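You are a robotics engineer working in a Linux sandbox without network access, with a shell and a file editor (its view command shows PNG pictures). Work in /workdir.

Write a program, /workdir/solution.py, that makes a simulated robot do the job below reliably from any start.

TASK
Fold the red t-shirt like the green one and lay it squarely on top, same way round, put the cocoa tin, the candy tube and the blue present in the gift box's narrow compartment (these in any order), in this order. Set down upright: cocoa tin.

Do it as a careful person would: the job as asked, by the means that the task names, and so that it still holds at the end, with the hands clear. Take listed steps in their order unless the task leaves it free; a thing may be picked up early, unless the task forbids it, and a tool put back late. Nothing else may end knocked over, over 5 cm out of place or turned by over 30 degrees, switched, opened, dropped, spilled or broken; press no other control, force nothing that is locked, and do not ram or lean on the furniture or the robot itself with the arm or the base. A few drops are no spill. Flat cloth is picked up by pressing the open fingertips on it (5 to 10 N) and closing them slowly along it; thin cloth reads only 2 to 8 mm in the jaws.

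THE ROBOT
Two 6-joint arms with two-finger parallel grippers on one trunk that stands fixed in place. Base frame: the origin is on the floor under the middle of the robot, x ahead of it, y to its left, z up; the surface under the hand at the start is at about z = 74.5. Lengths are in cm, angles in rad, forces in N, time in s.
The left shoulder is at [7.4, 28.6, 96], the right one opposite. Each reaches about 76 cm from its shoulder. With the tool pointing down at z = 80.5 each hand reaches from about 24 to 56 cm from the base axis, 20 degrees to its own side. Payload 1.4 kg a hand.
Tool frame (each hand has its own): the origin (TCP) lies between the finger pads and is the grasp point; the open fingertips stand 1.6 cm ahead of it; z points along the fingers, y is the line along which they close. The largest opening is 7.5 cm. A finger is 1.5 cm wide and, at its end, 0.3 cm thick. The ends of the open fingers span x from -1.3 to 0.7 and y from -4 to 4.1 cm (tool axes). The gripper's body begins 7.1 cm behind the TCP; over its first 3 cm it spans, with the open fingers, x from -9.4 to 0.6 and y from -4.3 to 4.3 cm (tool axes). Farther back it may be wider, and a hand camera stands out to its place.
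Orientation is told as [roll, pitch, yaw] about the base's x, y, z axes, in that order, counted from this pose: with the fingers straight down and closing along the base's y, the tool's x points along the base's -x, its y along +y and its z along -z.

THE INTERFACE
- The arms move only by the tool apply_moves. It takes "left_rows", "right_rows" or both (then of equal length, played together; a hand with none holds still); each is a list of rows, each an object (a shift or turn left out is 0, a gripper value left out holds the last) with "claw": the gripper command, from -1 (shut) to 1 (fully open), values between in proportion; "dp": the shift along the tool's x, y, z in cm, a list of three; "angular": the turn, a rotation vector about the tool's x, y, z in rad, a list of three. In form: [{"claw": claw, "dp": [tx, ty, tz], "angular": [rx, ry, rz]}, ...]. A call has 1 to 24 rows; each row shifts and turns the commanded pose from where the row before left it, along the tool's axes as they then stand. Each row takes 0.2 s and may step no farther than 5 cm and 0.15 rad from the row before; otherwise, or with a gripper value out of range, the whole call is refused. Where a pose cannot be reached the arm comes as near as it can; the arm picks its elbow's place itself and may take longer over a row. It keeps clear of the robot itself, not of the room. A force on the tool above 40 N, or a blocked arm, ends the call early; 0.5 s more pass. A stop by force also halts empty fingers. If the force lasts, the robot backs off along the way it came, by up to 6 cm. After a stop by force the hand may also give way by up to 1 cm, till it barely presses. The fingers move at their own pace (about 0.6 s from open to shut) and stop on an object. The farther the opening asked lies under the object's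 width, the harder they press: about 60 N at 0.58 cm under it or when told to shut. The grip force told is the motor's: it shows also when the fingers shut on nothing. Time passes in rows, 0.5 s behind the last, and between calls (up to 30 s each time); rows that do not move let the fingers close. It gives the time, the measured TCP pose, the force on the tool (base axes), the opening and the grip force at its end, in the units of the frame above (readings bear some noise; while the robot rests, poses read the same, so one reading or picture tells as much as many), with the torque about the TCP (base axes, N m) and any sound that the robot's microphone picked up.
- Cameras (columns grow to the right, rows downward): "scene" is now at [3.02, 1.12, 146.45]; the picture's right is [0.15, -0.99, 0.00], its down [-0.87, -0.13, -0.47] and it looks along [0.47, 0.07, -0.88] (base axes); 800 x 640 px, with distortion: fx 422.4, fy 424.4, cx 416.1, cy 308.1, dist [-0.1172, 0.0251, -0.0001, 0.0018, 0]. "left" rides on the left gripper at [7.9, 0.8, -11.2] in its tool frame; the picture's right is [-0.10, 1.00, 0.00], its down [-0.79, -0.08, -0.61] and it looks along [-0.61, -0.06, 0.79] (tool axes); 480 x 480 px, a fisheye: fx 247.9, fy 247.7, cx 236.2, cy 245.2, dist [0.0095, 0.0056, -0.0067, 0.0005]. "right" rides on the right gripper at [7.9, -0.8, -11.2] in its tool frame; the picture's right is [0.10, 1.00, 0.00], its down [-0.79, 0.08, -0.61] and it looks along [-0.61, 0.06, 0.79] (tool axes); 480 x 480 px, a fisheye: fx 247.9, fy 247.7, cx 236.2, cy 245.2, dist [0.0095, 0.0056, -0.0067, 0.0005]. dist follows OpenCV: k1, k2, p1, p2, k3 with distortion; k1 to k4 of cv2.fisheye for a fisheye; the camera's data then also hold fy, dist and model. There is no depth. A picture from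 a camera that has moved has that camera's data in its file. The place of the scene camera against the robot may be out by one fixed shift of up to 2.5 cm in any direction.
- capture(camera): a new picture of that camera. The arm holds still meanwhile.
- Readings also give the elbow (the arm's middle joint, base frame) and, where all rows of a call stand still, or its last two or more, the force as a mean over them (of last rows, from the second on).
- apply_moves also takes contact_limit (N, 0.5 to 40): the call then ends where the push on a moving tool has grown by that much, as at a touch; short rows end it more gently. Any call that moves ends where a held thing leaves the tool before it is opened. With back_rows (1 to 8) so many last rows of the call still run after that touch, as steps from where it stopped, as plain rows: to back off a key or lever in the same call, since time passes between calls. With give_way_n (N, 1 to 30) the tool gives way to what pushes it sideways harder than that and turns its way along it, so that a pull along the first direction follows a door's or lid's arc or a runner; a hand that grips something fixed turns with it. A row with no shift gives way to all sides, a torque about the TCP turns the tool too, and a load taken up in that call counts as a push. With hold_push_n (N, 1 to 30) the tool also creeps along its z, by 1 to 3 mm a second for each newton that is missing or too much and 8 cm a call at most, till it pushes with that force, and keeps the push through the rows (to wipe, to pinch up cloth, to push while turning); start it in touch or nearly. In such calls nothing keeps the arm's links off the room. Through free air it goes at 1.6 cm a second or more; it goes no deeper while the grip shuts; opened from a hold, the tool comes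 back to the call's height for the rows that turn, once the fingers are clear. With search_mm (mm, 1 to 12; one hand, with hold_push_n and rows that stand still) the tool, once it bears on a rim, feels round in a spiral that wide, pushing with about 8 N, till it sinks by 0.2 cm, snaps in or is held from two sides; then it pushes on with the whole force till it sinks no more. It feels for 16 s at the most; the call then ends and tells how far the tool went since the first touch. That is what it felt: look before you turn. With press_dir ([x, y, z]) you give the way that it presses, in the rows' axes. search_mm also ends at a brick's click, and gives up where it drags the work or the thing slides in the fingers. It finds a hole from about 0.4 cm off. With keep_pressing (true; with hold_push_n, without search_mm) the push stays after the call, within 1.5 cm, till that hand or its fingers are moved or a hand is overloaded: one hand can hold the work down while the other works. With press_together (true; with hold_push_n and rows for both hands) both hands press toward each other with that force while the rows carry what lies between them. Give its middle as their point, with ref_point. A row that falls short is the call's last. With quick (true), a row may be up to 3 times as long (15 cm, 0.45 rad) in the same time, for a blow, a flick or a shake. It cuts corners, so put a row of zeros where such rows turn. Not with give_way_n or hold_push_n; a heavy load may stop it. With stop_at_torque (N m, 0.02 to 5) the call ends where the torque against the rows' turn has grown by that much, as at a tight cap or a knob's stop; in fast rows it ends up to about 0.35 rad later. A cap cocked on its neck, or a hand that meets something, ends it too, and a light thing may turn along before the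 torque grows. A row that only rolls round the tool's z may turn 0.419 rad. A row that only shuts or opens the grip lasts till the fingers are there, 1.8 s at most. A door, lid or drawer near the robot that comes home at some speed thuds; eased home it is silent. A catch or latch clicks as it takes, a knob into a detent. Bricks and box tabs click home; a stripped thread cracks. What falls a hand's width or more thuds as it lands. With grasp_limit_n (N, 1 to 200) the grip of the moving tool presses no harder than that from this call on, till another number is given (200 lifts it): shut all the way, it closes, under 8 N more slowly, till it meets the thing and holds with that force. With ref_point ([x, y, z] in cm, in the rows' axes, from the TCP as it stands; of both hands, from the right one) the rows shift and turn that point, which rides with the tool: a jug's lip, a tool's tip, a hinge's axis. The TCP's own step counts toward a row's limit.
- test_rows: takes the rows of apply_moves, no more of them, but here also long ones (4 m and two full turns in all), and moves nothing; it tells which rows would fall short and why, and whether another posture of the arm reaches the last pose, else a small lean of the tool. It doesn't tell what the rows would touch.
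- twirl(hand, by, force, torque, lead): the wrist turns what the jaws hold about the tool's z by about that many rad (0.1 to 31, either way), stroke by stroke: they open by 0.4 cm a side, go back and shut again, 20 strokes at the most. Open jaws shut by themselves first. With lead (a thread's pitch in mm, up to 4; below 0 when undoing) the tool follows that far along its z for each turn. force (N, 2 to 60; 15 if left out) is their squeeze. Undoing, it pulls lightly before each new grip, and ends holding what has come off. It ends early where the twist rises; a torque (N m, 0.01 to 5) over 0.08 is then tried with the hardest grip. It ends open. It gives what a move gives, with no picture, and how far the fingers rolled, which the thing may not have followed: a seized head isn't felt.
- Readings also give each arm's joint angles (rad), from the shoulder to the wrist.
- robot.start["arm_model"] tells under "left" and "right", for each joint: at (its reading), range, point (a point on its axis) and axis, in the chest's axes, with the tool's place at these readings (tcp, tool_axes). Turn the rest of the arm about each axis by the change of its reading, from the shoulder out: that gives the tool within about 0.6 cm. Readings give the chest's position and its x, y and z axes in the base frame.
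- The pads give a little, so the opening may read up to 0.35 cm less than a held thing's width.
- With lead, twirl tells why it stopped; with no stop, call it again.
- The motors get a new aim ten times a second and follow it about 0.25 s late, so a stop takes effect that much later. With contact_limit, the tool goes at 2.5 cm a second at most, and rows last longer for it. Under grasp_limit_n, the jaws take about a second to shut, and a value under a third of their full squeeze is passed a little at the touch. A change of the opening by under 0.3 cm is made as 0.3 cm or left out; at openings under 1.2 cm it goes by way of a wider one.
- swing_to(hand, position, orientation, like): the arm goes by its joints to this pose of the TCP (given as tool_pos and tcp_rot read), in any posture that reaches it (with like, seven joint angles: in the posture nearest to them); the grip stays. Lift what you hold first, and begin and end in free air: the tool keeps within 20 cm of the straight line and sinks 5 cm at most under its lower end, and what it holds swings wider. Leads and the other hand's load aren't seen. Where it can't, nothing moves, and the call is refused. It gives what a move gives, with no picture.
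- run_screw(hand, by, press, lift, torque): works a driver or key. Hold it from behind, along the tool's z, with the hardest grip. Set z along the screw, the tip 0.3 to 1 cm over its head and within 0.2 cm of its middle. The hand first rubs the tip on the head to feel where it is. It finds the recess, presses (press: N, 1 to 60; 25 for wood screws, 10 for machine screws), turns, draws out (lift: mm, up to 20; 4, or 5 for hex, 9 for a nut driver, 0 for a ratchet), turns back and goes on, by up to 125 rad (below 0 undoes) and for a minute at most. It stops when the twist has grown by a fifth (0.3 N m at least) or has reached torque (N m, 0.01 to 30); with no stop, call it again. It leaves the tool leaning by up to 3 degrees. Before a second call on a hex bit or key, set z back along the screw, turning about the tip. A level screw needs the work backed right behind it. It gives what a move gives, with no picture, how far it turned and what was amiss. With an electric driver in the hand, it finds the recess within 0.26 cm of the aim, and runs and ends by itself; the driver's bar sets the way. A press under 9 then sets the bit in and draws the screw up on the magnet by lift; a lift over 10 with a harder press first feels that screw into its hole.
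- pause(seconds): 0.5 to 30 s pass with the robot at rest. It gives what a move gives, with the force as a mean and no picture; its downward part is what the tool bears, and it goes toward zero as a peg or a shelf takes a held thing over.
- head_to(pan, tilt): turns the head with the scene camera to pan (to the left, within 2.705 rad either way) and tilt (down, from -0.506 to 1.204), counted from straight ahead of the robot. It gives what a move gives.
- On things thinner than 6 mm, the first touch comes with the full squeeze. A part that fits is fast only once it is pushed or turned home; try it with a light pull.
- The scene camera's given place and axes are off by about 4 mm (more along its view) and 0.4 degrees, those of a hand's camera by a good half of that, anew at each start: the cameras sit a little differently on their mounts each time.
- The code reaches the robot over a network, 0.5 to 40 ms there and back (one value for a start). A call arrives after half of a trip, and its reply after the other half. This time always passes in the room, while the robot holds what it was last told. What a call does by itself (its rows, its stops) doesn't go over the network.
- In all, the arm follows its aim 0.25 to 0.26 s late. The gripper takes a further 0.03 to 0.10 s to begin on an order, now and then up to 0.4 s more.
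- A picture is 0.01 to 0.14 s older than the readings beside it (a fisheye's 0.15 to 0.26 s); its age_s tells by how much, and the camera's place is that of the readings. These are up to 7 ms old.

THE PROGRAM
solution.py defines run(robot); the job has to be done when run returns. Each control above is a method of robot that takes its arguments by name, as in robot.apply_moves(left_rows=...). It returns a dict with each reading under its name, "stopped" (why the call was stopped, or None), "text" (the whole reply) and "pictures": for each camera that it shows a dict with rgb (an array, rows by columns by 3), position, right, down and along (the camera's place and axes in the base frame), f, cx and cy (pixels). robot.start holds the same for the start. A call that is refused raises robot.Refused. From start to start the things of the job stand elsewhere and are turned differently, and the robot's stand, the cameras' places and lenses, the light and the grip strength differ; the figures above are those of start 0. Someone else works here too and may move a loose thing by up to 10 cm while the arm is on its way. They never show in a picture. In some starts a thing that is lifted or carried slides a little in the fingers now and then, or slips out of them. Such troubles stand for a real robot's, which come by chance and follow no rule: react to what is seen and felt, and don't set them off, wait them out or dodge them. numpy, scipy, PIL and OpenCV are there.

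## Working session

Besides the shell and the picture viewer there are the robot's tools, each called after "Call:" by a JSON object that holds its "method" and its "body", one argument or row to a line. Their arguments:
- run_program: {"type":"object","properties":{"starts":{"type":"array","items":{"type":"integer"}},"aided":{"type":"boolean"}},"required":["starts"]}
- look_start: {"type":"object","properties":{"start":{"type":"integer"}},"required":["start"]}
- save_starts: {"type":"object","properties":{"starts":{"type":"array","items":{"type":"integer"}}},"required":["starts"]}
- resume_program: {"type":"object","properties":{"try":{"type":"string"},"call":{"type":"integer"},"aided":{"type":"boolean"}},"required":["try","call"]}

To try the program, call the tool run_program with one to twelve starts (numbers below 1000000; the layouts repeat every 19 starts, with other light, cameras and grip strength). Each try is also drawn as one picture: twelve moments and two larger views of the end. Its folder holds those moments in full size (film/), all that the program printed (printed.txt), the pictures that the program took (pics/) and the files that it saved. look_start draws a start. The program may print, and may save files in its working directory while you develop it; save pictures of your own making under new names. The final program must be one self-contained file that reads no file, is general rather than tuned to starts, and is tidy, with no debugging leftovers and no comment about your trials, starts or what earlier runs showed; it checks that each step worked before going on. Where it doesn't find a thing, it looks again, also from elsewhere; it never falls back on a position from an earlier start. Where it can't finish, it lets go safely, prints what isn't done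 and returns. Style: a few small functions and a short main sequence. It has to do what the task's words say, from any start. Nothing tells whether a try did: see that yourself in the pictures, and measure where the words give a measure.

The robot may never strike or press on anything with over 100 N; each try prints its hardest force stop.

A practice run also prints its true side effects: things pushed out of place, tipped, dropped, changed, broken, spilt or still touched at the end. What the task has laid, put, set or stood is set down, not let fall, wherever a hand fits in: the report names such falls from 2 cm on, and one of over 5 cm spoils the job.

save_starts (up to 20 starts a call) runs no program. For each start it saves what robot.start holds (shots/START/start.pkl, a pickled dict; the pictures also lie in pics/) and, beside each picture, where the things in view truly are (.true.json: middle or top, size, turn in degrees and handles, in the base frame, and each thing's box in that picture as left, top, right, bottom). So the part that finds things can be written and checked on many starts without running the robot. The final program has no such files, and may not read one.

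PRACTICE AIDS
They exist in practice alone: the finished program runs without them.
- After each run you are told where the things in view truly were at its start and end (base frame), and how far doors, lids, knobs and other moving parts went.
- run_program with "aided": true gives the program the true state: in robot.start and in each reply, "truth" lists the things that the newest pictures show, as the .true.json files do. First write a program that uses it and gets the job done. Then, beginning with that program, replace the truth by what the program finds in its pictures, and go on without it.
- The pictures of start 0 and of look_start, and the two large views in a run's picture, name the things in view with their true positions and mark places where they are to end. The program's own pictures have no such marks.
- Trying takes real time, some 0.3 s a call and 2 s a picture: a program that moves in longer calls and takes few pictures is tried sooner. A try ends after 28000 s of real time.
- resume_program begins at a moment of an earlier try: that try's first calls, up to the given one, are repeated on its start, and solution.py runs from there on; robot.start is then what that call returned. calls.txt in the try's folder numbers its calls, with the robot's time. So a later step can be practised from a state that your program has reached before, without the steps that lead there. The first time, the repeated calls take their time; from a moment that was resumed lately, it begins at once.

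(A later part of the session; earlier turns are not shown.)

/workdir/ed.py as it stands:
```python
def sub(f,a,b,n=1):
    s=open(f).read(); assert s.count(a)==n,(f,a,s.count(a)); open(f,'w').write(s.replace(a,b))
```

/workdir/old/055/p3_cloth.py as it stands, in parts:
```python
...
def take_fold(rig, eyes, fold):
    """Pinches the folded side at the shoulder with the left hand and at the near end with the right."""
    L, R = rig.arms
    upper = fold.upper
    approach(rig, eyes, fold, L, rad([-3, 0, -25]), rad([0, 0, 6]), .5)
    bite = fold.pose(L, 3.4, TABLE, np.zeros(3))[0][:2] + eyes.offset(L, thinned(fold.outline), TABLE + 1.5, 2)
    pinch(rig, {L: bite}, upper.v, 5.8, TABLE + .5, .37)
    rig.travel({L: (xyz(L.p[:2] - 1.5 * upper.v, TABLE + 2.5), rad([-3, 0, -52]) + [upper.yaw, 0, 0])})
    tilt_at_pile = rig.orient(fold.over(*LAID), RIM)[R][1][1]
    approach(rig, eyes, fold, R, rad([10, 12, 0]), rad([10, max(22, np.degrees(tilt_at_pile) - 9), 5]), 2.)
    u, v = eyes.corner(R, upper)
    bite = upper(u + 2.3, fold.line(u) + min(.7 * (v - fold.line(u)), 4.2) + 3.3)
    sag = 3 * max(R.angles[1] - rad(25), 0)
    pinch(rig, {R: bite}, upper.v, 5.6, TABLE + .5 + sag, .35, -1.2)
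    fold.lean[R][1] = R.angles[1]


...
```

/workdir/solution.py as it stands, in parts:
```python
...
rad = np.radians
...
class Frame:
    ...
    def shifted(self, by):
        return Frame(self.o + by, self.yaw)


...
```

```bash
cd /workdir && cat p3_cloth.py
```

```text
# ---------------------------------------------------------------- the shirt

SIDE_FOLD = 6.2
LAID = 3.9, 3, 90  # where over the pile the hands let go of that fold: v, height and slope
TWIST = rad(3.3)  # by so much the shirt ends to the right of the heading in which the hands lay it


def nip(rig, bites, inward, gap, z, lags):
    """Presses one finger on each bite {arm: xy} and one beside the cloth, draws that one in and lifts a little.

    The stroke is longer by the lags {arm: cm}. Gives how far friction held each hand back.
    """
    fitting = rig.orient({arm: (xyz(bite, z), arm.angles) for arm, bite in bites.items()}, TABLE + 1, (1.5, 1, 4))
    rig.travel({arm: (arm.p + xyz(bite - inward * gap / 2 - arm.at[:2], 0), fitting[arm][1]) for arm, bite in bites.items()},
               step=1.5, weights=(1.5, 1, 4), gap=gap)
    above = {arm: xyz(bite - inward * gap / 2, z + 1.6 + arm.drop(gap)) for arm, bite in bites.items()}
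    rig.shift({arm: above[arm] - arm.at for arm in bites})
    rig.settle(above)
    stroke = xyz(inward * (gap / 2 - .2), 0)
    free = {arm: (arm.p + stroke + 2 * UP, arm.angles) for arm in bites}
    touch = {arm: arm.p + (z - arm.at[2]) * UP for arm in bites}
    press = {arm: pushing(arm.side, touch[arm], arm.R, -7 * UP) for arm in bites}
    rig.travel({arm: (touch[arm] - .3 * UP, arm.angles) for arm in bites},
               {arm: (p, angles_of(R)) for arm, (p, R) in press.items()}, step=.7, floor=TABLE - 5, weights=(4, 4, 4))
    log(rig, 'down', bites); say('   off', [(arm.at[:2] - above[arm][:2]).round(1) for arm in bites])
    ends = rig.orient({arm: (arm.p + stroke + xyz(lags[arm] * inward, 0), arm.angles) for arm in bites}, TABLE - 5, (4, 4, 4))
    rig.move({arm: [(p, tool(angles), 0.)] for arm, (p, angles) in ends.items()}, rows=int(gap / .8))
    rig.jaws(bites, 0.)
    log(rig, 'shut', bites); say('   off', [(arm.at[:2] - bite).round(1) for arm, bite in bites.items()])
    lags = {arm: np.clip(lags[arm] + (bite - arm.at[:2]) @ inward - .8, 0, 3) for arm, bite in bites.items()}
    rig.travel(free, step=1.5, floor=TABLE - 5, weights=(3, 3, 3))
    say('   widths', [arm.width for arm in bites])
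    return lags


def pinch(rig, bites, inward, gap, z=CLOTH, thinnest=.1, deeper=.5):
    """Takes the cloth at the bites {arm: xy}. A hand that gets too little of it tries again, deeper by so much."""
    lags = dict.fromkeys(bites, 0.)
    for misses in range(3):
        lags = nip(rig, {arm: bite + misses * deeper * inward for arm, bite in bites.items()}, inward, gap, z, lags)
        bites = {arm: bite for arm, bite in bites.items() if arm.width < thinnest}
        if not bites:
            return
        say('RETRY pinch')
    raise Trouble('the fingers missed the cloth')


def check_hold(*arms):
    if min(arm.width for arm in arms) < .06:
        raise Trouble('the cloth slipped out of the fingers')


def make_room(rig, eyes):
    """Slides the shirt away from the robot until the hands have room at its hem. Gives its frame and the box's."""
    L = rig.L
    for slides_left in (2, 1, 0):
        shirt, (box, _) = eyes.look(lambda view: (place(view.outline(largest(view.red), CLOTH, view.wood), SHIRT), find_pile(view)))
        short = 26 - shirt.world(SHIRT)[:, 0].min()
        say('short', round(short, 1))
        if short < 2 or not slides_left:
            return shirt, box
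        angles = [shirt.yaw, rad(20), 0]
        rig.travel({L: (shirt(33, 0, 88), angles)}, {L: (shirt(33, 0, TABLE + 3), angles)}, gap=5.)
        p, axes = pushing(L.side, L.p + (CLOTH - L.at[2]) * UP, L.R, -4 * UP)
        rig.travel({L: (p, angles_of(axes))}, {L: (p + xyz((short + 1) * shirt.u, 0), angles_of(axes))},
                   step=.8, floor=TABLE - 5, weights=(4, 4, 4))
        log(rig, 'slid', [L])
        rig.shift({L: xyz(L.at - L.p, 7)})


def half_fold(rig, eyes):
    """Lays the hem on the shoulders, drawing the shirt near on the way. Gives the frame of its upper half."""
    L, R = rig.arms
    shirt, box = make_room(rig, eyes)
    across = {L: 14.8, R: -14.8}

    def hands(frame, u, height, roll=0.):
        return {arm: (frame(u, v, TABLE + height), [frame.yaw + np.pi / 2, 0, rad(roll)]) for arm, v in across.items()}

    rig.travel({L: hands(shirt, 2, 14)[L], R: ((27, -12, 97), rad([40, 20, 0]))}, gap=3.2)
    rig.travel(hands(shirt, 1.5, 12), hands(shirt, .1, 4.5, -3), weights=(1, .5, 2))
    pinch(rig, {arm: shirt(1.7, v) + eyes.offset(arm, shirt.world(SHIRT), CLOTH, 2) for arm, v in across.items()}, shirt.u, 3.2)
    half = np.linalg.norm(L.at - R.at) / 2 + .3
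    across.update({L: half, R: -half})
    near = max(29, shirt.world(SHIRT)[:, 0].min() - 1)
    clear = max(box(u, 12.5)[1] for u in (-12, 0)) + 28.5
    upper = Frame((near - 21.3, np.clip(shirt(28, 0)[1], clear, max(clear, 25))), 0.)
    say('aim', fr(upper))
    rig.travel(hands(shirt, 2, 6), hands(upper, 17, 14), hands(upper, 15.8, 25), hands(upper, 22, 21), hands(upper, 32, 14), step=2.5)
    check_hold(L, R)
    left, right = (upper(34, v) + eyes.offset(arm, upper.world(SHIRT), CLOTH, 3) for arm, v in across.items())
    yaw = heading(left - right) - np.pi / 2
    upper = Frame((left + right) / 2 - 34 * unit(yaw), yaw)
    say('upper', fr(upper))
    wiped = rig.orient(hands(upper, 41, 1, 15), RIM + 1, (2, 1, 1))
    end = {arm: (upper(37.4, v, TABLE + 1.6), wiped[arm][1]) for arm, v in across.items()}
    rig.travel(hands(upper, 34.4, 12, 5), hands(upper, 36.7, 6.5, 10), end, step=1.5, floor=RIM, weights=(2, 1, 1))
    rig.settle({arm: p for arm, (p, _) in end.items()})
    log(rig, 'there')
    check_hold(L, R)
    rig.jaws(across, 2.)
    rig.shift({arm: xyz(1.2 * upper.u, TABLE + .5 + arm.drop(2.) - arm.at[2]) for arm in across}, step=.8)
    rig.shift({arm: xyz(2.3 * upper.u, 0) for arm in across}, step=1.)
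    log(rig, 'wiped')
    return upper


def find_upper(view, guess, z):
    """The frame of the shirt's upper half, by the sleeves that lie flat, and the outline of all of it at the level z."""
    cloth = opened(view.red)
    points = view.outline(cloth, CLOTH, view.wood)
    upper = guess
    for reach, least in ((5, 0), (1.5, .7)):
        local = upper.local(points)
        upper = place(points[(np.abs(local[:, 1]) > 18.5) & (np.abs(outside(local, SHIRT)) < reach)], SHIRT, upper, least)
    return upper, view.outline(largest(view.red), z)


def fold_line(upper, outline):
    """The v of the folded side as a function of u."""
    u, v = upper.local(outline).T
    side = (np.abs(v + 9) < 6) & (np.abs(u - 31.5) < 7.5)
    if side.sum() < 20:
        raise Trouble('the side of the shirt is not folded')
    return np.poly1d(np.polyfit(u[side], v[side], 1))


def fold_left(eyes, upper):
    """How much farther in the side fold has to come, as the scene camera shows it past the hand."""
    view = eyes.view('scene')
    try:
        seen = find_upper(view, upper, CLOTH)[0]
        return -fold_line(seen, view.outline(opened(view.red), TABLE + 1.5, view.wood))(31) - SIDE_FOLD
    except Trouble:
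        say('RETRY no look at the fold')
        return 2.


def side_fold(rig, eyes, upper):
    """Draws the shirt toward the box by its right cuff and folds that side in. Gives the upper half's new frame."""
    L = rig.L
    (upper, outline), (box, _) = eyes.look(lambda view: (find_upper(view, upper, CLOTH), find_pile(view)))
    tell(rig, upper)
    cuff = Frame(upper(30.5, -23.85), upper.yaw - rad(30))

    def hand(u, v, height, yaw, roll):
        return {L: (upper(u, v, TABLE + height), [upper.yaw + rad(yaw), 0, rad(roll)])}

    rig.travel({L: (cuff(0, .3, 88), [cuff.yaw, 0, 0])}, {L: (cuff(0, .3, TABLE + 4.5), [cuff.yaw, 0, rad(3)])}, gap=3.2, weights=(1, .5, 2))
    offset = eyes.offset(L, thinned(outline), CLOTH, 2)
    pinch(rig, {L: cuff(0, 1.9) + offset}, cuff.v, 3.2)
    room = outside(box.local([upper(u, -8) for u in (22, 44)]), BOX).min()
    drag = np.clip(min(room - 8.2, upper(24, -8)[1] - 8), 0, 13.5)
    say('drag', round(drag, 1))
    upper = upper.shifted(offset)
    start = hand(32, -21.3, 6, -15, 10)
    upper = upper.shifted(-drag * upper.v)
    rig.travel(start, hand(32, -21.3, 6, -15, 10), step=1.5)
    rig.travel(hand(31, -16, 10.5, 0, 5), hand(31, -9, 12.5, 0, 0), hand(30.8, -.5, 9.5, 5, -5), hand(30.8, 5, 3.5, 10, -10), step=2)
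    more = np.clip(2 * fold_left(eyes, upper.shifted(-offset)) + 1.4, 0, 10)
    say('more', round(more, 1)); log(rig, 'half', [L])
    end = hand(30.8, upper.local(L.at)[1] + more, 2.5, 15, -40)
    rig.travel(hand(30.8, 5 + more / 2, 4.5, 12, -25), end, step=1.5)
    rig.settle({L: end[L][0]})
    log(rig, 'there', [L])
    check_hold(L)
    rig.jaws([L], 2.5)
    rig.shift({L: xyz(upper.v * 3.5, -.3)})
    return upper.shifted(-offset)


class Fold:
    """The shirt's folded side: where along it each hand takes it, and the poses of the hands that hold it."""

    def __init__(self, rig, upper, outline, pile):
        u, v = upper.local(outline).T
        near = np.median(u[(u < u.min() + 2.5) & (np.abs(v) < 6)])
        self.upper, self.outline, self.pile, self.line = upper, outline, pile, fold_line(upper, outline)
        self.along, self.middle = {rig.L: 37., rig.R: near + 2.1}, (near + 42.4) / 2
        self.lean = {rig.L: rad([-3, 0, -35]), rig.R: rad([10, 23, 5])}
        self.aim, self.errors, self.tilt = Frame(pile(.5, 0), pile.yaw + TWIST), dict.fromkeys(rig.arms, 0.), 0.
        say('near %.1f edge v %.1f..%.1f' % (near, self.line(near), self.line(42)))

    def pose(self, arm, v, z, angles):
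        """The hand by so much to the left of its place on the fold."""
        return self.upper(self.along[arm], self.line(self.along[arm]) + v, z), angles + [self.upper.yaw, 0, 0]

    def lifted(self, v, z):
        return {arm: self.pose(arm, v, z, angles) for arm, angles in self.lean.items()}

    def over(self, v, height, slope=0., skew=0.):
        """The hands over the pile, where the cloth runs up to them leaning left by the slope."""
        hands = {}
        for (arm, u), sign in zip(self.along.items(), (1, -1)):
            extra = -self.line(u) - SIDE_FOLD
            up, left = unit(rad(slope)) * [extra + sign * self.tilt, (extra + sign) / 2 + .15 * sign * self.tilt]
            p = self.aim(u - self.middle + .1 * sign, v + left + skew * sign - .4 * extra, PILE_TOP + height + up)
            hands[arm] = p - self.errors[arm], self.lean[arm] + [self.aim.yaw, 0, -rad(slope) / 3 * (sign < 0)]
        return hands


def approach(rig, eyes, fold, arm, look, angles, v):
    """Takes the hand's error over the pile, then brings the hand over the folded side."""
    pile = fold.pile
    spot, look = (max(fold.along[arm] - fold.middle, 29 - pile.o[0], -6), 4), look + [pile.yaw, 0, 0]
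    rig.travel({arm: (pile(*spot, 92), look)}, {arm: (pile(*spot, 85), look)}, gap=5.8)
    fold.errors[arm] = eyes.error(arm, pile)
    rig.travel({arm: fold.pose(arm, -3 * (arm is rig.R), 86, angles)}, {arm: fold.pose(arm, v, TABLE + 6, angles)}, weights=(1.2, .7, 4))


def take_fold(rig, eyes, fold):
    """Pinches the folded side at the shoulder with the left hand and at the near end with the right."""
    L, R = rig.arms
    upper = fold.upper
    approach(rig, eyes, fold, L, rad([-3, 0, -25]), rad([0, 0, 10]), .5)
    bite = fold.pose(L, 3.4, TABLE, np.zeros(3))[0][:2] + eyes.offset(L, thinned(fold.outline), TABLE + 1.5, 2)
    pinch(rig, {L: bite}, upper.v, 5.8, TABLE + .5, .37)
    rig.travel({L: (xyz(L.p[:2] - 1.5 * upper.v, TABLE + 2.5), rad([-3, 0, -52]) + [upper.yaw, 0, 0])})
    tilt_at_pile = rig.orient(fold.over(*LAID), RIM)[R][1][1]
    approach(rig, eyes, fold, R, rad([10, 12, 0]), rad([10, max(22, np.degrees(tilt_at_pile) - 9), 5]), 2.)
    u, v = eyes.corner(R, upper)
    bite = upper(u + 2.3, fold.line(u) + min(.7 * (v - fold.line(u)), 4.2) + 3.3)
    sag = 3 * max(R.angles[1] - rad(25), 0)
    pinch(rig, {R: bite}, upper.v, 5.6, TABLE + .5 + sag, .35, -1.2)
    fold.lean[R][1] = R.angles[1]
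    fold.aim = fold.aim.shifted(2.5 * (R.angles[1] - rad(30)) * fold.aim.u)  # the more that hand tilts, the nearer the cloth lands


def land_sleeve(rig, eyes, fold, box):
    """Lays the hanging sleeve on the pile from left to right. If it lands askew, lifts it and lays it anew."""
    over = fold.over
    rig.travel(fold.lifted(3, 90), fold.lifted(-3, 105), over(7, 31.5), step=2.5, weights=(1, 1, .5))
    for tries_left in (2, 1, 0):
        rig.read(rig.robot.pause(seconds=1))
        check_hold(*rig.arms)
        log(rig, 'hang')
        rig.travel(over(6, 29, 0, .6), over(-1.2, 22, 0, 1.1), over(-5.9, 17, 0, 1.1), step=1.5, floor=RIM, weights=(1, 1, .5))
        log(rig, 'mid')
        off = eyes.near_end(rig.R, fold.errors[rig.R], box, fold.aim) + 11.2
        say('off', round(off, 1), 'tilt', round(fold.tilt, 1)); tell(rig, None, 'MID')
        if abs(off) < 1.3 - .2 * tries_left or not tries_left:
            return
        fold.tilt = np.clip(fold.tilt - .4 * off, -1.4, 1.8)
        rig.travel(over(-1.2, 22.5), over(6, 29), over(7, 31.5), step=2, floor=RIM, weights=(1, 1, .5))


def lay(rig, eyes, upper):
    """Lays the shirt on the pile, its open side first and its front over that. Gives the pile for the right hand."""
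    say('expect', fr(upper))
    (upper, outline), (box, pile) = eyes.look(lambda view: (find_upper(view, upper, TABLE + 1.5), find_pile(view)))
    tell(rig, upper)
    fold = Fold(rig, upper, outline, pile)
    take_fold(rig, eyes, fold)
    land_sleeve(rig, eyes, fold, box)
    over, end = fold.over, fold.over(*LAID)
    rig.travel(over(-5.8, 13.1, 10, 1.1), over(-4.6, 10.9, 20, .6), over(-1.3, 8, 45), over(1.9, 5.4, 70), end, step=1.5, floor=RIM)
    rig.settle({arm: p + xyz(pile.u * ((arm.at - p)[:2] @ pile.u), 0) for arm, (p, _) in end.items()})
    rig.read(rig.robot.pause(seconds=1))
    dump(rig, 'LAID', dict(pile=(pile.o, pile.yaw), box=(box.o, box.yaw), shift=eyes.shift.copy(), casts=eyes.casts, errors=list(fold.errors.values()), tilt=fold.tilt))
    rig.shift({arm: (arm.at[2] + 1 - arm.p[2]) * UP for arm in rig.arms}, step=.6, gap=3.6)
    log(rig, 'open'); tell(rig, None, 'OPEN')
    rig.shift({arm: xyz(2.8 * pile.v, .8) for arm in rig.arms})
    log(rig, 'off'); tell(rig, None, 'OFF')
    rig.shift({arm: xyz(1.5 * pile.v, 6) for arm in rig.arms})
    eyes.shift[:2] -= fold.errors[rig.R][:2]
    return pile.shifted(-fold.errors[rig.R][:2])


def pat(rig, pile):
    """Tips the left fold outward, then presses both side folds flat."""
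    R = rig.R
    angles = [pile.yaw, rad(20), 0]
    rig.park(rig.L)
    presses = (6.5, -5.2), (0, -5.2), (-7, -5.4), (-7.5, 0), (-7.5, 3.3), (-3, 5.5), (-7.5, 5.6)
    for u, start, v in [(u, .3, 5.6) for u in (-6.5, 0, 6.5)] + [(u, v, v) for u, v in presses]:
        rig.travel({R: (pile(u, start, PILE_TOP + 8), angles)}, gap=2.)
        p, axes = pushing(R.side, pile(u, v, PILE_TOP + 1), R.R, -5 * UP)
        rig.travel({R: (pile(u, start, PILE_TOP + 4), R.angles)}, {R: (pile(u, v, PILE_TOP + 3.2), R.angles)},
                   {R: (p, angles_of(axes))}, step=1., floor=TABLE - 5, weights=(4, 4, 4))
        log(rig, 'pat', [R])
        rig.travel({R: (pile(u, v, PILE_TOP + 2), angles)}, {R: (pile(u, v, PILE_TOP + 8), angles)}, step=3, floor=TABLE - 5)
        tell(rig, None, 'PAT')


def check_shirt(view, pile):
    """Tells how far (cm) the red shirt's edges lie from the green one's at the most."""
    u, v = pile.local(view.outline(largest(view.red), PILE_TOP + 1.5)).T
    if len(u) < 40:
        raise Trouble('the red shirt is not to be seen')
    edges = np.r_[np.percentile(u, [3, 97]), np.percentile(v, [3, 97])]
    say('edges', edges.round(1))
    return np.abs(edges - [-11.2, 10.4, -9.2, 9.4]).max()
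```

```bash
cd /workdir && python - <<'E'
from ed import sub
sub('p3_cloth.py', "rad([-3, 0, -25]), rad([0, 0, 10]), .5)", "rad([-3, 0, -25]), rad([0, 0, 6]), .5)")
sub('p3_cloth.py', "    fold.aim = fold.aim.shifted(2.5 * (R.angles[1] - rad(30)) * fold.aim.u)  # the more that hand tilts, the nearer the cloth lands\n", "")
E
python tidy.py && diff old/055/solution.py solution.py; python -m py_compile solution.py && mkdir -p old/061 && cp solution.py old/061/
```

```text
1315 lines, 51 dropped
1278c1278,1279
<         except Trouble:
---
>         except Trouble as trouble:
>             print(f'Trying again with the {gift.name}:', trouble)
1290c1291,1292
<         except Trouble:
---
>         except Trouble as trouble:
>             print('Trying again:', trouble)
```

Call:
{"method": "run_program", "body": {
  "starts": [148,149,150,151,152,153,154,155,156,157,158,159],
  "aided": false
}}

```text
start 148: the program ran to its end; ended at 328 s after 212 calls; force stops 0; side effects: none; picture: runs/061_start148/film.png
truly, at the start (base frame, cm): red t-shirt middle [52.0, 33.0, 74.7], its own corners (two of the hem, then the upper outer ends) [[26.9, 19.5, 74.7], [31.2, 52.5, 74.7], [66.6, 56.6, 74.8], [60.1, 6.5, 74.8]], the middle of its top edge [72.1, 30.4, 74.7], 100% lying open; cocoa tin middle [50.7, -32.7, 77.5], turned -89.0 degrees; gift box's narrow compartment top [60.1, -13.5, 74.9], turned -89.0 degrees; candy tube middle [39.4, -33.3, 78.2], turned 152.0 degrees; blue present middle [30.5, -30.9, 76.3], turned 41.0 degrees; folded green t-shirt middle [42.0, -13.7, 75.9], turned -90.0 degrees; flat gift box middle [46.9, -13.6, 76.0], turned -89.0 degrees
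truly, at the end (base frame, cm): red t-shirt middle [40.7, -12.3, 78.3], its own corners (two of the hem, then the upper outer ends) [[47.5, -7.2, 78.4], [50.2, -14.6, 77.1], [40.7, -9.1, 77.1], [46.1, -16.2, 77.7]], the middle of its top edge [50.8, -13.2, 77.9], 25% lying open; cocoa tin middle [59.9, -14.3, 77.9], turned -63.0 degrees; gift box's narrow compartment top [60.1, -13.5, 74.9], turned -89.0 degrees; candy tube middle [59.9, -6.7, 78.6], turned 157.0 degrees; blue present middle [60.2, -20.9, 76.7], turned 91.0 degrees; folded green t-shirt middle [42.0, -13.7, 75.9], turned -90.0 degrees; flat gift box middle [46.9, -13.6, 76.0], turned -89.0 degrees
Trying again with the cocoa tin: the cocoa tin is no longer where it was
Done.

start 149: the program ran to its end; ended at 332 s after 209 calls; force stops 0; side effects: none; picture: runs/061_start149/film.png
truly, at the start (base frame, cm): red t-shirt middle [53.6, 21.2, 74.7], its own corners (two of the hem, then the upper outer ends) [[32.2, 2.3, 74.7], [28.9, 35.4, 74.7], [62.5, 47.4, 74.8], [67.5, -2.8, 74.8]], the middle of its top edge [73.8, 23.2, 74.7], 100% lying open; cocoa tin middle [33.8, -44.0, 77.5], turned 58.0 degrees; gift box's narrow compartment top [65.6, -24.5, 74.9], turned -104.0 degrees; candy tube middle [56.2, -45.7, 78.2], turned -141.0 degrees; blue present middle [43.4, -45.0, 76.3], turned -163.0 degrees; folded green t-shirt middle [47.9, -20.2, 75.9], turned -104.0 degrees; flat gift box middle [52.7, -21.4, 76.0], turned -104.0 degrees
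truly, at the end (base frame, cm): red t-shirt middle [47.4, -20.0, 78.3], its own corners (two of the hem, then the upper outer ends) [[57.1, -15.7, 78.5], [56.1, -25.1, 78.1], [50.6, -17.3, 77.1], [48.4, -24.4, 77.8]], the middle of its top edge [57.7, -21.9, 78.1], 26% lying open; cocoa tin middle [64.6, -25.3, 77.9], turned 100.0 degrees; gift box's narrow compartment top [65.5, -24.5, 74.9], turned -104.0 degrees; candy tube middle [66.5, -18.3, 78.6], turned -137.0 degrees; blue present middle [63.7, -31.6, 76.7], turned -103.0 degrees; folded green t-shirt middle [47.9, -20.2, 75.9], turned -104.0 degrees
Trying again with the cocoa tin: the cocoa tin is no longer where it was
Done.

start 150: the program ran to its end; ended at 312 s after 201 calls; force stops 0; side effects: none; picture: runs/061_start150/film.png
truly, at the start (base frame, cm): red t-shirt middle [55.4, 35.1, 74.7], its own corners (two of the hem, then the upper outer ends) [[33.5, 16.9, 74.7], [31.1, 50.1, 74.7], [65.1, 61.1, 74.8], [68.7, 10.8, 74.8]], the middle of its top edge [75.6, 36.6, 74.7], 100% lying open; cocoa tin middle [42.6, -30.1, 77.5], turned 56.0 degrees; gift box's narrow compartment top [59.6, -12.2, 74.9], turned -92.0 degrees; candy tube middle [54.2, -30.5, 78.2], turned -54.0 degrees; blue present middle [31.0, -30.8, 76.3], turned -25.0 degrees; folded green t-shirt middle [41.5, -11.6, 75.9], turned -92.0 degrees; flat gift box middle [46.4, -11.7, 76.0], turned -92.0 degrees
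truly, at the end (base frame, cm): red t-shirt middle [41.6, -11.3, 78.4], its own corners (two of the hem, then the upper outer ends) [[53.8, -10.5, 77.2], [50.3, -13.8, 78.3], [41.9, -6.0, 77.1], [41.5, -14.1, 77.9]], the middle of its top edge [51.5, -12.4, 80.0], 25% lying open; cocoa tin middle [59.3, -13.0, 77.9], turned 57.0 degrees; gift box's narrow compartment top [59.6, -12.2, 74.9], turned -92.0 degrees; candy tube middle [59.5, -6.2, 78.6], turned -47.0 degrees; blue present middle [59.8, -19.6, 76.7], turned -3.0 degrees; folded green t-shirt middle [41.5, -11.6, 75.9], turned -92.0 degrees
Done.

start 151: the program ran to its end; ended at 390 s after 250 calls; force stops 0; side effects: none; picture: runs/061_start151/film.png
truly, at the start (base frame, cm): red t-shirt middle [56.5, 22.1, 74.7], its own corners (two of the hem, then the upper outer ends) [[31.6, 8.2, 74.7], [35.4, 41.3, 74.7], [70.8, 45.9, 74.8], [65.1, -4.2, 74.8]], the middle of its top edge [76.7, 19.8, 74.7], 100% lying open; cocoa tin middle [42.4, -45.2, 77.5], turned -66.0 degrees; gift box's narrow compartment top [67.9, -18.0, 74.9], turned -84.0 degrees; candy tube middle [50.0, -49.2, 78.2], turned -130.0 degrees; blue present middle [54.8, -41.1, 76.3], turned -81.0 degrees; folded green t-shirt middle [49.9, -20.0, 75.9], turned -84.0 degrees; flat gift box middle [54.7, -19.4, 76.0], turned -84.0 degrees
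truly, at the end (base frame, cm): red t-shirt middle [49.6, -19.8, 78.4], its own corners (two of the hem, then the upper outer ends) [[58.6, -16.0, 78.2], [57.3, -24.3, 78.2], [51.5, -15.5, 77.1], [52.3, -23.8, 78.0]], the middle of its top edge [59.7, -17.8, 77.9], 26% lying open; cocoa tin middle [68.6, -18.6, 77.9], turned -11.0 degrees; gift box's narrow compartment top [67.9, -18.0, 74.9], turned -84.0 degrees; candy tube middle [65.8, -12.0, 78.6], turned -59.0 degrees; blue present middle [69.3, -25.4, 76.7], turned -63.0 degrees; door middle [-5.0, 83.4, 99.9], turned to 0.0 degrees (shut 0.0, open 100.0); folded green t-shirt middle [49.9, -20.0, 75.9], turned -84.0 degrees
truly, parts that move: door turns from 0 (shut) to 100 (open) degrees: 0 at the start, 0 to 0 on the way, 0 at the end
Trying again with the cocoa tin: the cocoa tin is no longer where it was
Trying again with the cocoa tin: stopped in row 6 (right hand): the held thing left the tool; the commanded pose is now the measured one
Trying again with the cocoa tin: stopped in row 6 (right hand): the held thing left the tool; the commanded pose is now the measured one
Done.

start 152: the program ran to its end; ended at 332 s after 215 calls; force stops 0; side effects: none; picture: runs/061_start152/film.png
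truly, at the start (base frame, cm): red t-shirt middle [45.0, 32.1, 74.7], its own corners (two of the hem, then the upper outer ends) [[21.6, 15.8, 74.7], [22.1, 49.1, 74.7], [56.9, 57.1, 74.8], [56.1, 6.7, 74.8]], the middle of its top edge [65.3, 31.8, 74.7], 100% lying open; cocoa tin middle [37.2, -37.6, 77.5], turned -13.0 degrees; gift box's narrow compartment top [61.1, -13.6, 74.9], turned -89.0 degrees; candy tube middle [28.7, -40.2, 78.2], turned 169.0 degrees; blue present middle [52.3, -39.6, 76.3], turned -17.0 degrees; folded green t-shirt middle [42.9, -13.9, 75.9], turned -89.0 degrees; flat gift box middle [47.8, -13.8, 76.0], turned -89.0 degrees
truly, at the end (base frame, cm): red t-shirt middle [42.0, -14.3, 78.3], its own corners (two of the hem, then the upper outer ends) [[51.1, -14.5, 78.9], [51.4, -14.1, 77.1], [45.0, -9.8, 77.1], [42.6, -14.0, 77.6]], the middle of its top edge [52.4, -13.6, 77.5], 25% lying open; cocoa tin middle [60.9, -7.6, 77.9], turned 1.0 degrees; gift box's narrow compartment top [61.1, -13.6, 74.9], turned -89.0 degrees; candy tube middle [61.5, -14.6, 78.6], turned -134.0 degrees; blue present middle [61.0, -21.0, 76.7], turned 1.0 degrees; folded green t-shirt middle [43.0, -13.9, 75.9], turned -89.0 degrees; flat gift box middle [47.8, -13.8, 76.0], turned -89.0 degrees
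Done.

start 153: the program ran to its end; ended at 329 s after 213 calls; force stops 0; side effects: none; picture: runs/061_start153/film.png
truly, at the start (base frame, cm): red t-shirt middle [48.6, 35.6, 74.7], its own corners (two of the hem, then the upper outer ends) [[23.9, 21.3, 74.7], [27.2, 54.5, 74.7], [62.5, 59.6, 74.8], [57.6, 9.4, 74.8]], the middle of its top edge [68.8, 33.7, 74.7], 100% lying open; cocoa tin middle [33.6, -35.4, 77.5], turned -82.0 degrees; gift box's narrow compartment top [59.4, -17.8, 74.9], turned -92.0 degrees; candy tube middle [23.4, -30.9, 78.2], turned -173.0 degrees; blue present middle [43.1, -35.5, 76.3], turned 79.0 degrees; folded green t-shirt middle [41.3, -17.3, 75.9], turned -92.0 degrees; flat gift box middle [46.2, -17.4, 76.0], turned -92.0 degrees
truly, at the end (base frame, cm): red t-shirt middle [40.6, -16.4, 78.3], its own corners (two of the hem, then the upper outer ends) [[48.6, -15.0, 77.4], [50.8, -18.4, 77.3], [42.8, -12.1, 77.1], [42.1, -17.5, 77.6]], the middle of its top edge [51.1, -16.6, 77.7], 25% lying open; cocoa tin middle [59.4, -11.6, 77.9], turned -64.0 degrees; gift box's narrow compartment top [59.4, -17.8, 74.9], turned -92.0 degrees; candy tube middle [58.7, -18.5, 78.6], turned 147.0 degrees; blue present middle [59.0, -25.6, 76.7], turned 87.0 degrees; folded green t-shirt middle [41.3, -17.3, 75.9], turned -92.0 degrees; flat gift box middle [46.2, -17.4, 76.0], turned -92.0 degrees
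Done.

start 154: the program ran to its end; ended at 321 s after 205 calls; force stops 0; side effects: none; picture: runs/061_start154/film.png
truly, at the start (base frame, cm): red t-shirt middle [47.9, 26.8, 74.7], its own corners (two of the hem, then the upper outer ends) [[25.9, 8.7, 74.7], [23.7, 42.0, 74.7], [57.7, 52.8, 74.8], [61.0, 2.4, 74.8]], the middle of its top edge [68.1, 28.1, 74.7], 100% lying open; cocoa tin middle [24.4, -34.9, 77.5], turned 16.0 degrees; gift box's narrow compartment top [62.3, -16.7, 74.9], turned -92.0 degrees; candy tube middle [46.5, -33.8, 78.2], turned -74.0 degrees; blue present middle [40.3, -40.6, 76.3], turned -173.0 degrees; folded green t-shirt middle [44.1, -16.1, 75.9], turned -93.0 degrees; flat gift box middle [49.0, -16.2, 76.0], turned -92.0 degrees
truly, at the end (base frame, cm): red t-shirt middle [43.6, -16.0, 78.3], its own corners (two of the hem, then the upper outer ends) [[52.3, -12.4, 77.7], [52.6, -19.7, 78.0], [46.7, -11.4, 77.1], [46.7, -19.6, 78.0]], the middle of its top edge [53.8, -16.3, 77.7], 24% lying open; cocoa tin middle [62.2, -17.4, 77.9], turned 90.0 degrees; gift box's narrow compartment top [62.3, -16.7, 74.9], turned -92.0 degrees; candy tube middle [62.2, -11.0, 78.6], turned -70.0 degrees; blue present middle [61.7, -24.1, 76.7], turned -93.0 degrees; folded green t-shirt middle [44.1, -16.1, 75.9], turned -93.0 degrees
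Done.

start 155: the program ran to its end; ended at 316 s after 204 calls; force stops 0; side effects: none; picture: runs/061_start155/film.png
truly, at the start (base frame, cm): red t-shirt middle [54.9, 36.4, 74.7], its own corners (two of the hem, then the upper outer ends) [[33.8, 17.2, 74.7], [30.0, 50.3, 74.7], [63.5, 62.7, 74.8], [69.2, 12.6, 74.8]], the middle of its top edge [75.1, 38.7, 74.7], 100% lying open; cocoa tin middle [51.3, -30.1, 77.5], turned 14.0 degrees; gift box's narrow compartment top [59.5, -9.4, 74.9], turned -91.0 degrees; candy tube middle [27.5, -27.6, 78.2], turned -157.0 degrees; blue present middle [37.7, -34.1, 76.3], turned -26.0 degrees; folded green t-shirt middle [41.4, -9.1, 75.9], turned -91.0 degrees; flat gift box middle [46.3, -9.2, 76.0], turned -91.0 degrees
truly, at the end (base frame, cm): red t-shirt middle [40.7, -9.4, 78.2], its own corners (two of the hem, then the upper outer ends) [[50.8, -4.1, 77.9], [50.5, -9.5, 77.1], [43.2, -3.6, 77.1], [43.8, -12.7, 77.9]], the middle of its top edge [51.1, -10.4, 77.8], 25% lying open; cocoa tin middle [59.1, -3.4, 77.9], turned 23.0 degrees; gift box's narrow compartment top [59.5, -9.4, 74.9], turned -91.0 degrees; candy tube middle [59.3, -9.7, 78.6], turned -104.0 degrees; blue present middle [59.8, -16.9, 76.7], turned -7.0 degrees; folded green t-shirt middle [41.4, -9.1, 75.9], turned -91.0 degrees
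Done.

start 156: the program ran to its end; ended at 301 s after 199 calls; force stops 0; side effects: none; picture: runs/061_start156/film.png
truly, at the start (base frame, cm): red t-shirt middle [50.6, 29.2, 74.7], its own corners (two of the hem, then the upper outer ends) [[24.0, 18.9, 74.7], [32.3, 51.1, 74.7], [68.0, 50.8, 74.8], [55.4, 2.0, 74.8]], the middle of its top edge [70.2, 24.2, 74.7], 100% lying open; cocoa tin middle [32.0, -35.2, 77.5], turned -40.0 degrees; gift box's narrow compartment top [57.0, -12.5, 74.9], turned -83.0 degrees; blue present middle [40.7, -33.5, 76.3], turned 26.0 degrees; folded green t-shirt middle [39.0, -14.7, 75.9], turned -84.0 degrees; flat gift box middle [43.9, -14.0, 76.0], turned -83.0 degrees
truly, at the end (base frame, cm): red t-shirt middle [38.0, -13.9, 78.3], its own corners (two of the hem, then the upper outer ends) [[47.6, -8.9, 77.9], [48.2, -13.6, 77.4], [38.8, -8.3, 77.1], [39.3, -15.3, 77.7]], the middle of its top edge [48.9, -12.5, 78.6], 24% lying open; cocoa tin middle [57.0, -13.3, 77.9], turned -3.0 degrees; gift box's narrow compartment top [57.0, -12.5, 74.9], turned -83.0 degrees; candy tube middle [55.5, -6.5, 78.6], turned 35.0 degrees; blue present middle [58.2, -20.1, 76.7], turned 5.0 degrees; folded green t-shirt middle [39.0, -14.6, 75.9], turned -84.0 degrees; flat gift box middle [43.9, -14.0, 76.0], turned -83.0 degrees
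Done.

start 157: the program ran to its end; ended at 328 s after 205 calls; force stops 0; side effects: none; picture: runs/061_start157/film.png
truly, at the start (base frame, cm): red t-shirt middle [49.6, 28.3, 74.7], its own corners (two of the hem, then the upper outer ends) [[28.8, 8.8, 74.7], [24.5, 41.8, 74.7], [57.8, 54.8, 74.8], [64.2, 4.7, 74.8]], the middle of its top edge [69.7, 30.9, 74.7], 100% lying open; cocoa tin middle [51.7, -40.6, 77.5], turned -66.0 degrees; gift box's narrow compartment top [59.5, -18.3, 74.9], turned -100.0 degrees; candy tube middle [22.4, -26.8, 78.2], turned 59.0 degrees; blue present middle [42.7, -37.9, 76.3], turned -86.0 degrees; folded green t-shirt middle [41.6, -15.0, 75.9], turned -101.0 degrees; flat gift box middle [46.5, -15.9, 76.0], turned -100.0 degrees
truly, at the end (base frame, cm): red t-shirt middle [41.4, -14.6, 78.2], its own corners (two of the hem, then the upper outer ends) [[52.9, -13.0, 78.7], [51.2, -16.1, 77.1], [44.1, -9.8, 77.1], [43.6, -17.1, 77.9]], the middle of its top edge [51.9, -15.6, 78.9], 25% lying open; cocoa tin middle [60.2, -12.5, 77.9], turned -62.0 degrees; gift box's narrow compartment top [59.5, -18.3, 74.9], turned -100.0 degrees; candy tube middle [59.3, -19.4, 78.6], turned -52.0 degrees; blue present middle [57.9, -26.0, 76.7], turned -102.0 degrees; folded green t-shirt middle [41.7, -15.0, 75.9], turned -101.0 degrees; flat gift box middle [46.5, -15.9, 76.0], turned -100.0 degrees
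Done.

start 158: the program ran to its end; ended at 323 s after 217 calls; force stops 0; side effects: none; picture: runs/061_start158/film.png
truly, at the start (base frame, cm): red t-shirt middle [48.3, 29.6, 74.7], its own corners (two of the hem, then the upper outer ends) [[22.6, 17.3, 74.7], [28.5, 50.1, 74.7], [64.1, 52.4, 74.8], [55.1, 2.7, 74.8]], the middle of its top edge [68.3, 26.0, 74.7], 100% lying open; cocoa tin middle [29.7, -40.2, 77.5], turned 3.0 degrees; gift box's narrow compartment top [55.5, -14.9, 74.9], turned -95.0 degrees; candy tube middle [35.6, -32.3, 78.2], turned 63.0 degrees; blue present middle [51.0, -41.0, 76.3], turned -109.0 degrees; folded green t-shirt middle [37.4, -13.3, 75.9], turned -96.0 degrees; flat gift box middle [42.3, -13.7, 76.0], turned -95.0 degrees
truly, at the end (base frame, cm): red t-shirt middle [36.1, -13.8, 78.3], its own corners (two of the hem, then the upper outer ends) [[42.1, -13.2, 79.2], [45.3, -15.4, 77.8], [37.1, -8.9, 77.1], [35.9, -16.4, 77.8]], the middle of its top edge [46.7, -16.6, 78.8], 25% lying open; cocoa tin middle [54.9, -15.9, 77.9], turned 23.0 degrees; gift box's narrow compartment top [55.5, -14.9, 74.9], turned -95.0 degrees; candy tube middle [56.1, -9.1, 78.6], turned 63.0 degrees; blue present middle [54.6, -22.5, 76.7], turned -95.0 degrees; folded green t-shirt middle [37.4, -13.3, 75.9], turned -96.0 degrees; flat gift box middle [42.3, -13.7, 76.0], turned -95.0 degrees
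Trying again with the blue present: the blue present is no longer where it was
Done.

start 159: the program ran to its end; ended at 314 s after 204 calls; force stops 0; side effects: none; picture: runs/061_start159/film.png
truly, at the start (base frame, cm): red t-shirt middle [47.9, 31.0, 74.7], its own corners (two of the hem, then the upper outer ends) [[22.7, 17.7, 74.7], [27.2, 50.7, 74.7], [62.7, 54.5, 74.8], [55.9, 4.5, 74.8]], the middle of its top edge [68.0, 28.3, 74.7], 100% lying open; cocoa tin middle [24.0, -39.3, 77.5], turned 88.0 degrees; gift box's narrow compartment top [54.0, -17.9, 74.9], turned -87.0 degrees; candy tube middle [39.7, -40.9, 78.2], turned 132.0 degrees; blue present middle [48.9, -38.9, 76.3], turned -140.0 degrees; folded green t-shirt middle [35.8, -19.1, 75.9], turned -87.0 degrees; flat gift box middle [40.7, -18.7, 76.0], turned -87.0 degrees
truly, at the end (base frame, cm): red t-shirt middle [35.3, -18.2, 78.2], its own corners (two of the hem, then the upper outer ends) [[44.9, -11.6, 77.7], [44.7, -21.6, 78.2], [36.8, -13.1, 77.1], [35.0, -22.0, 77.8]], the middle of its top edge [45.7, -16.8, 78.3], 26% lying open; cocoa tin middle [53.5, -11.6, 77.9], turned 89.0 degrees; gift box's narrow compartment top [54.0, -17.9, 74.9], turned -87.0 degrees; candy tube middle [53.9, -19.0, 78.6], turned 155.0 degrees; blue present middle [54.9, -25.6, 76.7], turned -86.0 degrees; folded green t-shirt middle [35.9, -19.0, 75.9], turned -87.0 degrees; flat gift box middle [40.7, -18.7, 76.0], turned -87.0 degrees
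Done.
```

```bash
cd /workdir && python ext.py -v 061 && python fin.py v/f.png 6 10 79 $(ls -d runs/061_* | sort -t t -k3 -n)
```

```text
 148 -11.8  10.8  -8.4  10.5  22.6  18.9  -7.7  10.2  -3.8   3.6  -4.0  18.8   9.0
 149 -11.0  11.3 -10.2   9.7  22.2  19.9  -9.8   8.9  -6.0  -0.8   2.8  19.9   8.9
 150 -10.4  12.4  -8.7   8.7  22.8  17.4  -8.6   8.3  -0.9   1.2   0.8  17.2   9.2
 151 -10.7  11.0  -9.4  10.1  21.7  19.5  -9.0   8.9  -2.0   8.6  -1.9  19.5   9.0
 152 -11.4  10.3 -10.0   8.3  21.7  18.3  -9.5   8.1  -4.8  -0.7  -3.0  18.1   9.5
 153 -11.0  11.6  -8.7   9.4  22.6  18.2  -8.2   9.1  -4.8  -2.4  -2.7  17.6   9.2
 154 -10.7  11.4  -9.8   8.9  22.1  18.6  -9.2   8.5  -5.1  -2.3  -2.4  18.1   9.1
 155 -11.7  11.2 -10.0   8.0  22.9  18.0  -9.4   7.6  -4.3   2.1  -3.9  18.0   9.2
 156 -11.6  11.6  -7.9   9.2  23.3  17.1  -7.7   9.1  -2.5   0.6  -0.8  17.1   9.3
 157 -10.8  12.5  -8.7   9.8  23.3  18.5  -8.5   8.6   0.3   5.3   6.2  18.1   9.1
 158 -11.3  10.8 -10.2   8.2  22.0  18.4  -9.7   7.4  -4.5  -6.9  -4.5  17.5   9.3
 159 -10.9  12.4  -9.0   9.7  23.3  18.8  -8.7   9.5   2.5  -0.9   3.6  18.8   9.3
061   umin  umax  vmin  vmax   len   wid  Rmid  Lmid  Rang  Lang  rect rectw fill
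     -11.1  11.5  -9.3   9.2  22.6  18.5  -8.8   8.7  -3.0   0.6  -0.8  18.2   9.2
       0.4   0.7   0.8   0.8   0.6   0.7   0.7   0.7   2.4   3.9   3.3   0.8   0.1
```

View /workdir/v/f.png

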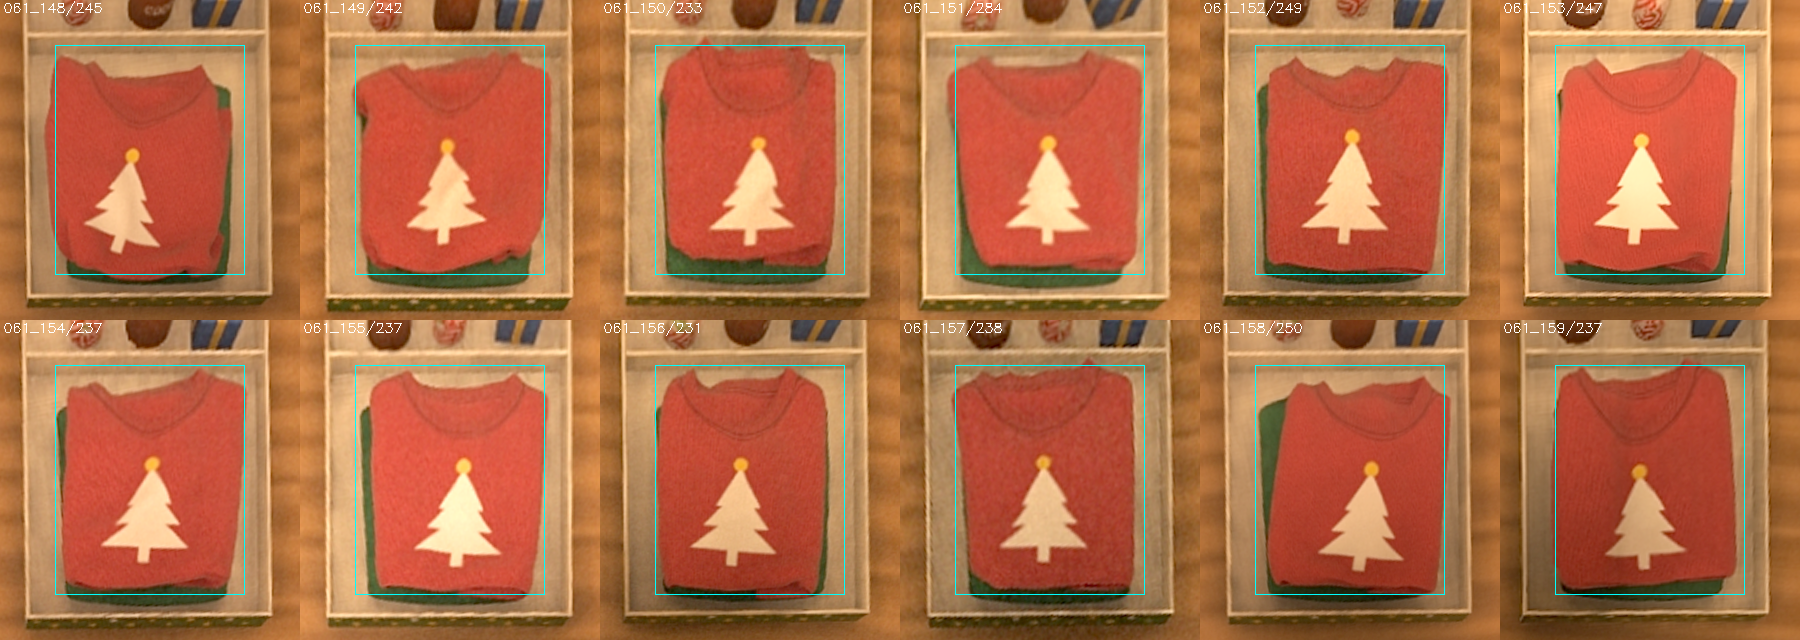

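```bash
cd /workdir && python fin.py v/g.png 4 15 79 runs/061_start148 runs/061_start149 runs/061_start150 runs/061_start158 && cat ext.py && ls runs/061_start151 runs/061_start151/film && cat runs/061_start151/printed.txt
```

```text
# ext.py RUN... : extents of the red packet in the true green frame, from the last scene picture (camera calibrated on the box)
import sys,re,pickle,json,glob,os
from tl import *
say=lambda *a:None
exec(open('p0_head.py').read()); exec(open('p2_see.py').read())
verbose='-v' in sys.argv
for r in [a for a in sys.argv[1:] if a!='-v']:
  rows=[]
  for d in sorted(glob.glob(f'runs/{r}_*'),key=lambda d:int(d.split('start')[1])):
    n=int(d.split('start')[1]); fs=sorted(glob.glob(d+'/pics/*scene.png'))
    T={t['name']:t for t in json.load(open(f'shots/{n%19}/pics/000_scene.true.json'))['things']}
    G,B=(Frame(T[k]['centre'],rad(T[k]['yaw']+90)) for k in ('folded green t-shirt','flat gift box'))
    cast=colour_cast(load(fs[0]))
    v=View(load(fs[:2][-1]),cast); rays=v.rims()
    rays=thinned(rays[np.abs(off_rims(B.local(hit(v.eye,rays,RIM))))<2.5],400)
    cal=robust_fit(lambda x:off_rims(B.local(hit(v.eye+x,rays,RIM))),[0,0,-1],[2,2,2])[0]
    v=View(load(fs[-1]),cast,cal)
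    rays=v.rims(); rays=thinned(rays[np.abs(off_rims(B.local(hit(v.eye,rays,RIM))))<2.5],400)
    v.eye[:2]+=robust_fit(lambda x:off_rims(B.local(hit(v.eye+[*x,0],rays,RIM))),[0,0],[1,1])[0]
    p=G.local(v.outline(largest(opened(v.red&~v.brown|v.red,3)),78.3)); p=p[(p[:,0]<13.2)&(np.abs(p[:,1])<13.5)]
    u,w=p.T
    side=lambda s:np.polyfit(u[(s*w>min(6,(s*w).max()-2))&(np.abs(u+1)<7)],w[(s*w>min(6,(s*w).max()-2))&(np.abs(u+1)<7)],1)
    l,rr=side(1),side(-1)
    c,sz,a=cv2.minAreaRect(p.astype(np.float32)); a=(a+45)%90-45
    row=[u.min(),u.max(),w.min(),w.max(),np.ptp(u),np.ptp(w),rr[1],l[1],np.degrees(rr[0]),np.degrees(l[0]),a,min(sz),cv2.contourArea(cv2.convexHull(p.astype(np.float32)))/np.prod(sz)*10]
    rows.append(row)
    if verbose: print('%4d'%n,' '.join('%5.1f'%x for x in row))
  print(r,'  umin  umax  vmin  vmax   len   wid  Rmid  Lmid  Rang  Lang  rect rectw fill')
  for f in (np.mean,np.std): print('    ',' '.join('%5.1f'%x for x in f(rows,0)))
runs/061_start151:
calls.txt
film
film.png
pics
printed.txt
solution.py

runs/061_start151/film:
00_0s.png
01_13s.png
02_43s.png
03_73s.png
04_88s.png
05_115s.png
06_150s.png
07_195s.png
08_230s.png
09_292s.png
10_347s.png
11_390s.png
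Trying again with the cocoa tin: the cocoa tin is no longer where it was
Trying again with the cocoa tin: stopped in row 6 (right hand): the held thing left the tool; the commanded pose is now the measured one
Trying again with the cocoa tin: stopped in row 6 (right hand): the held thing left the tool; the commanded pose is now the measured one
Done.
```

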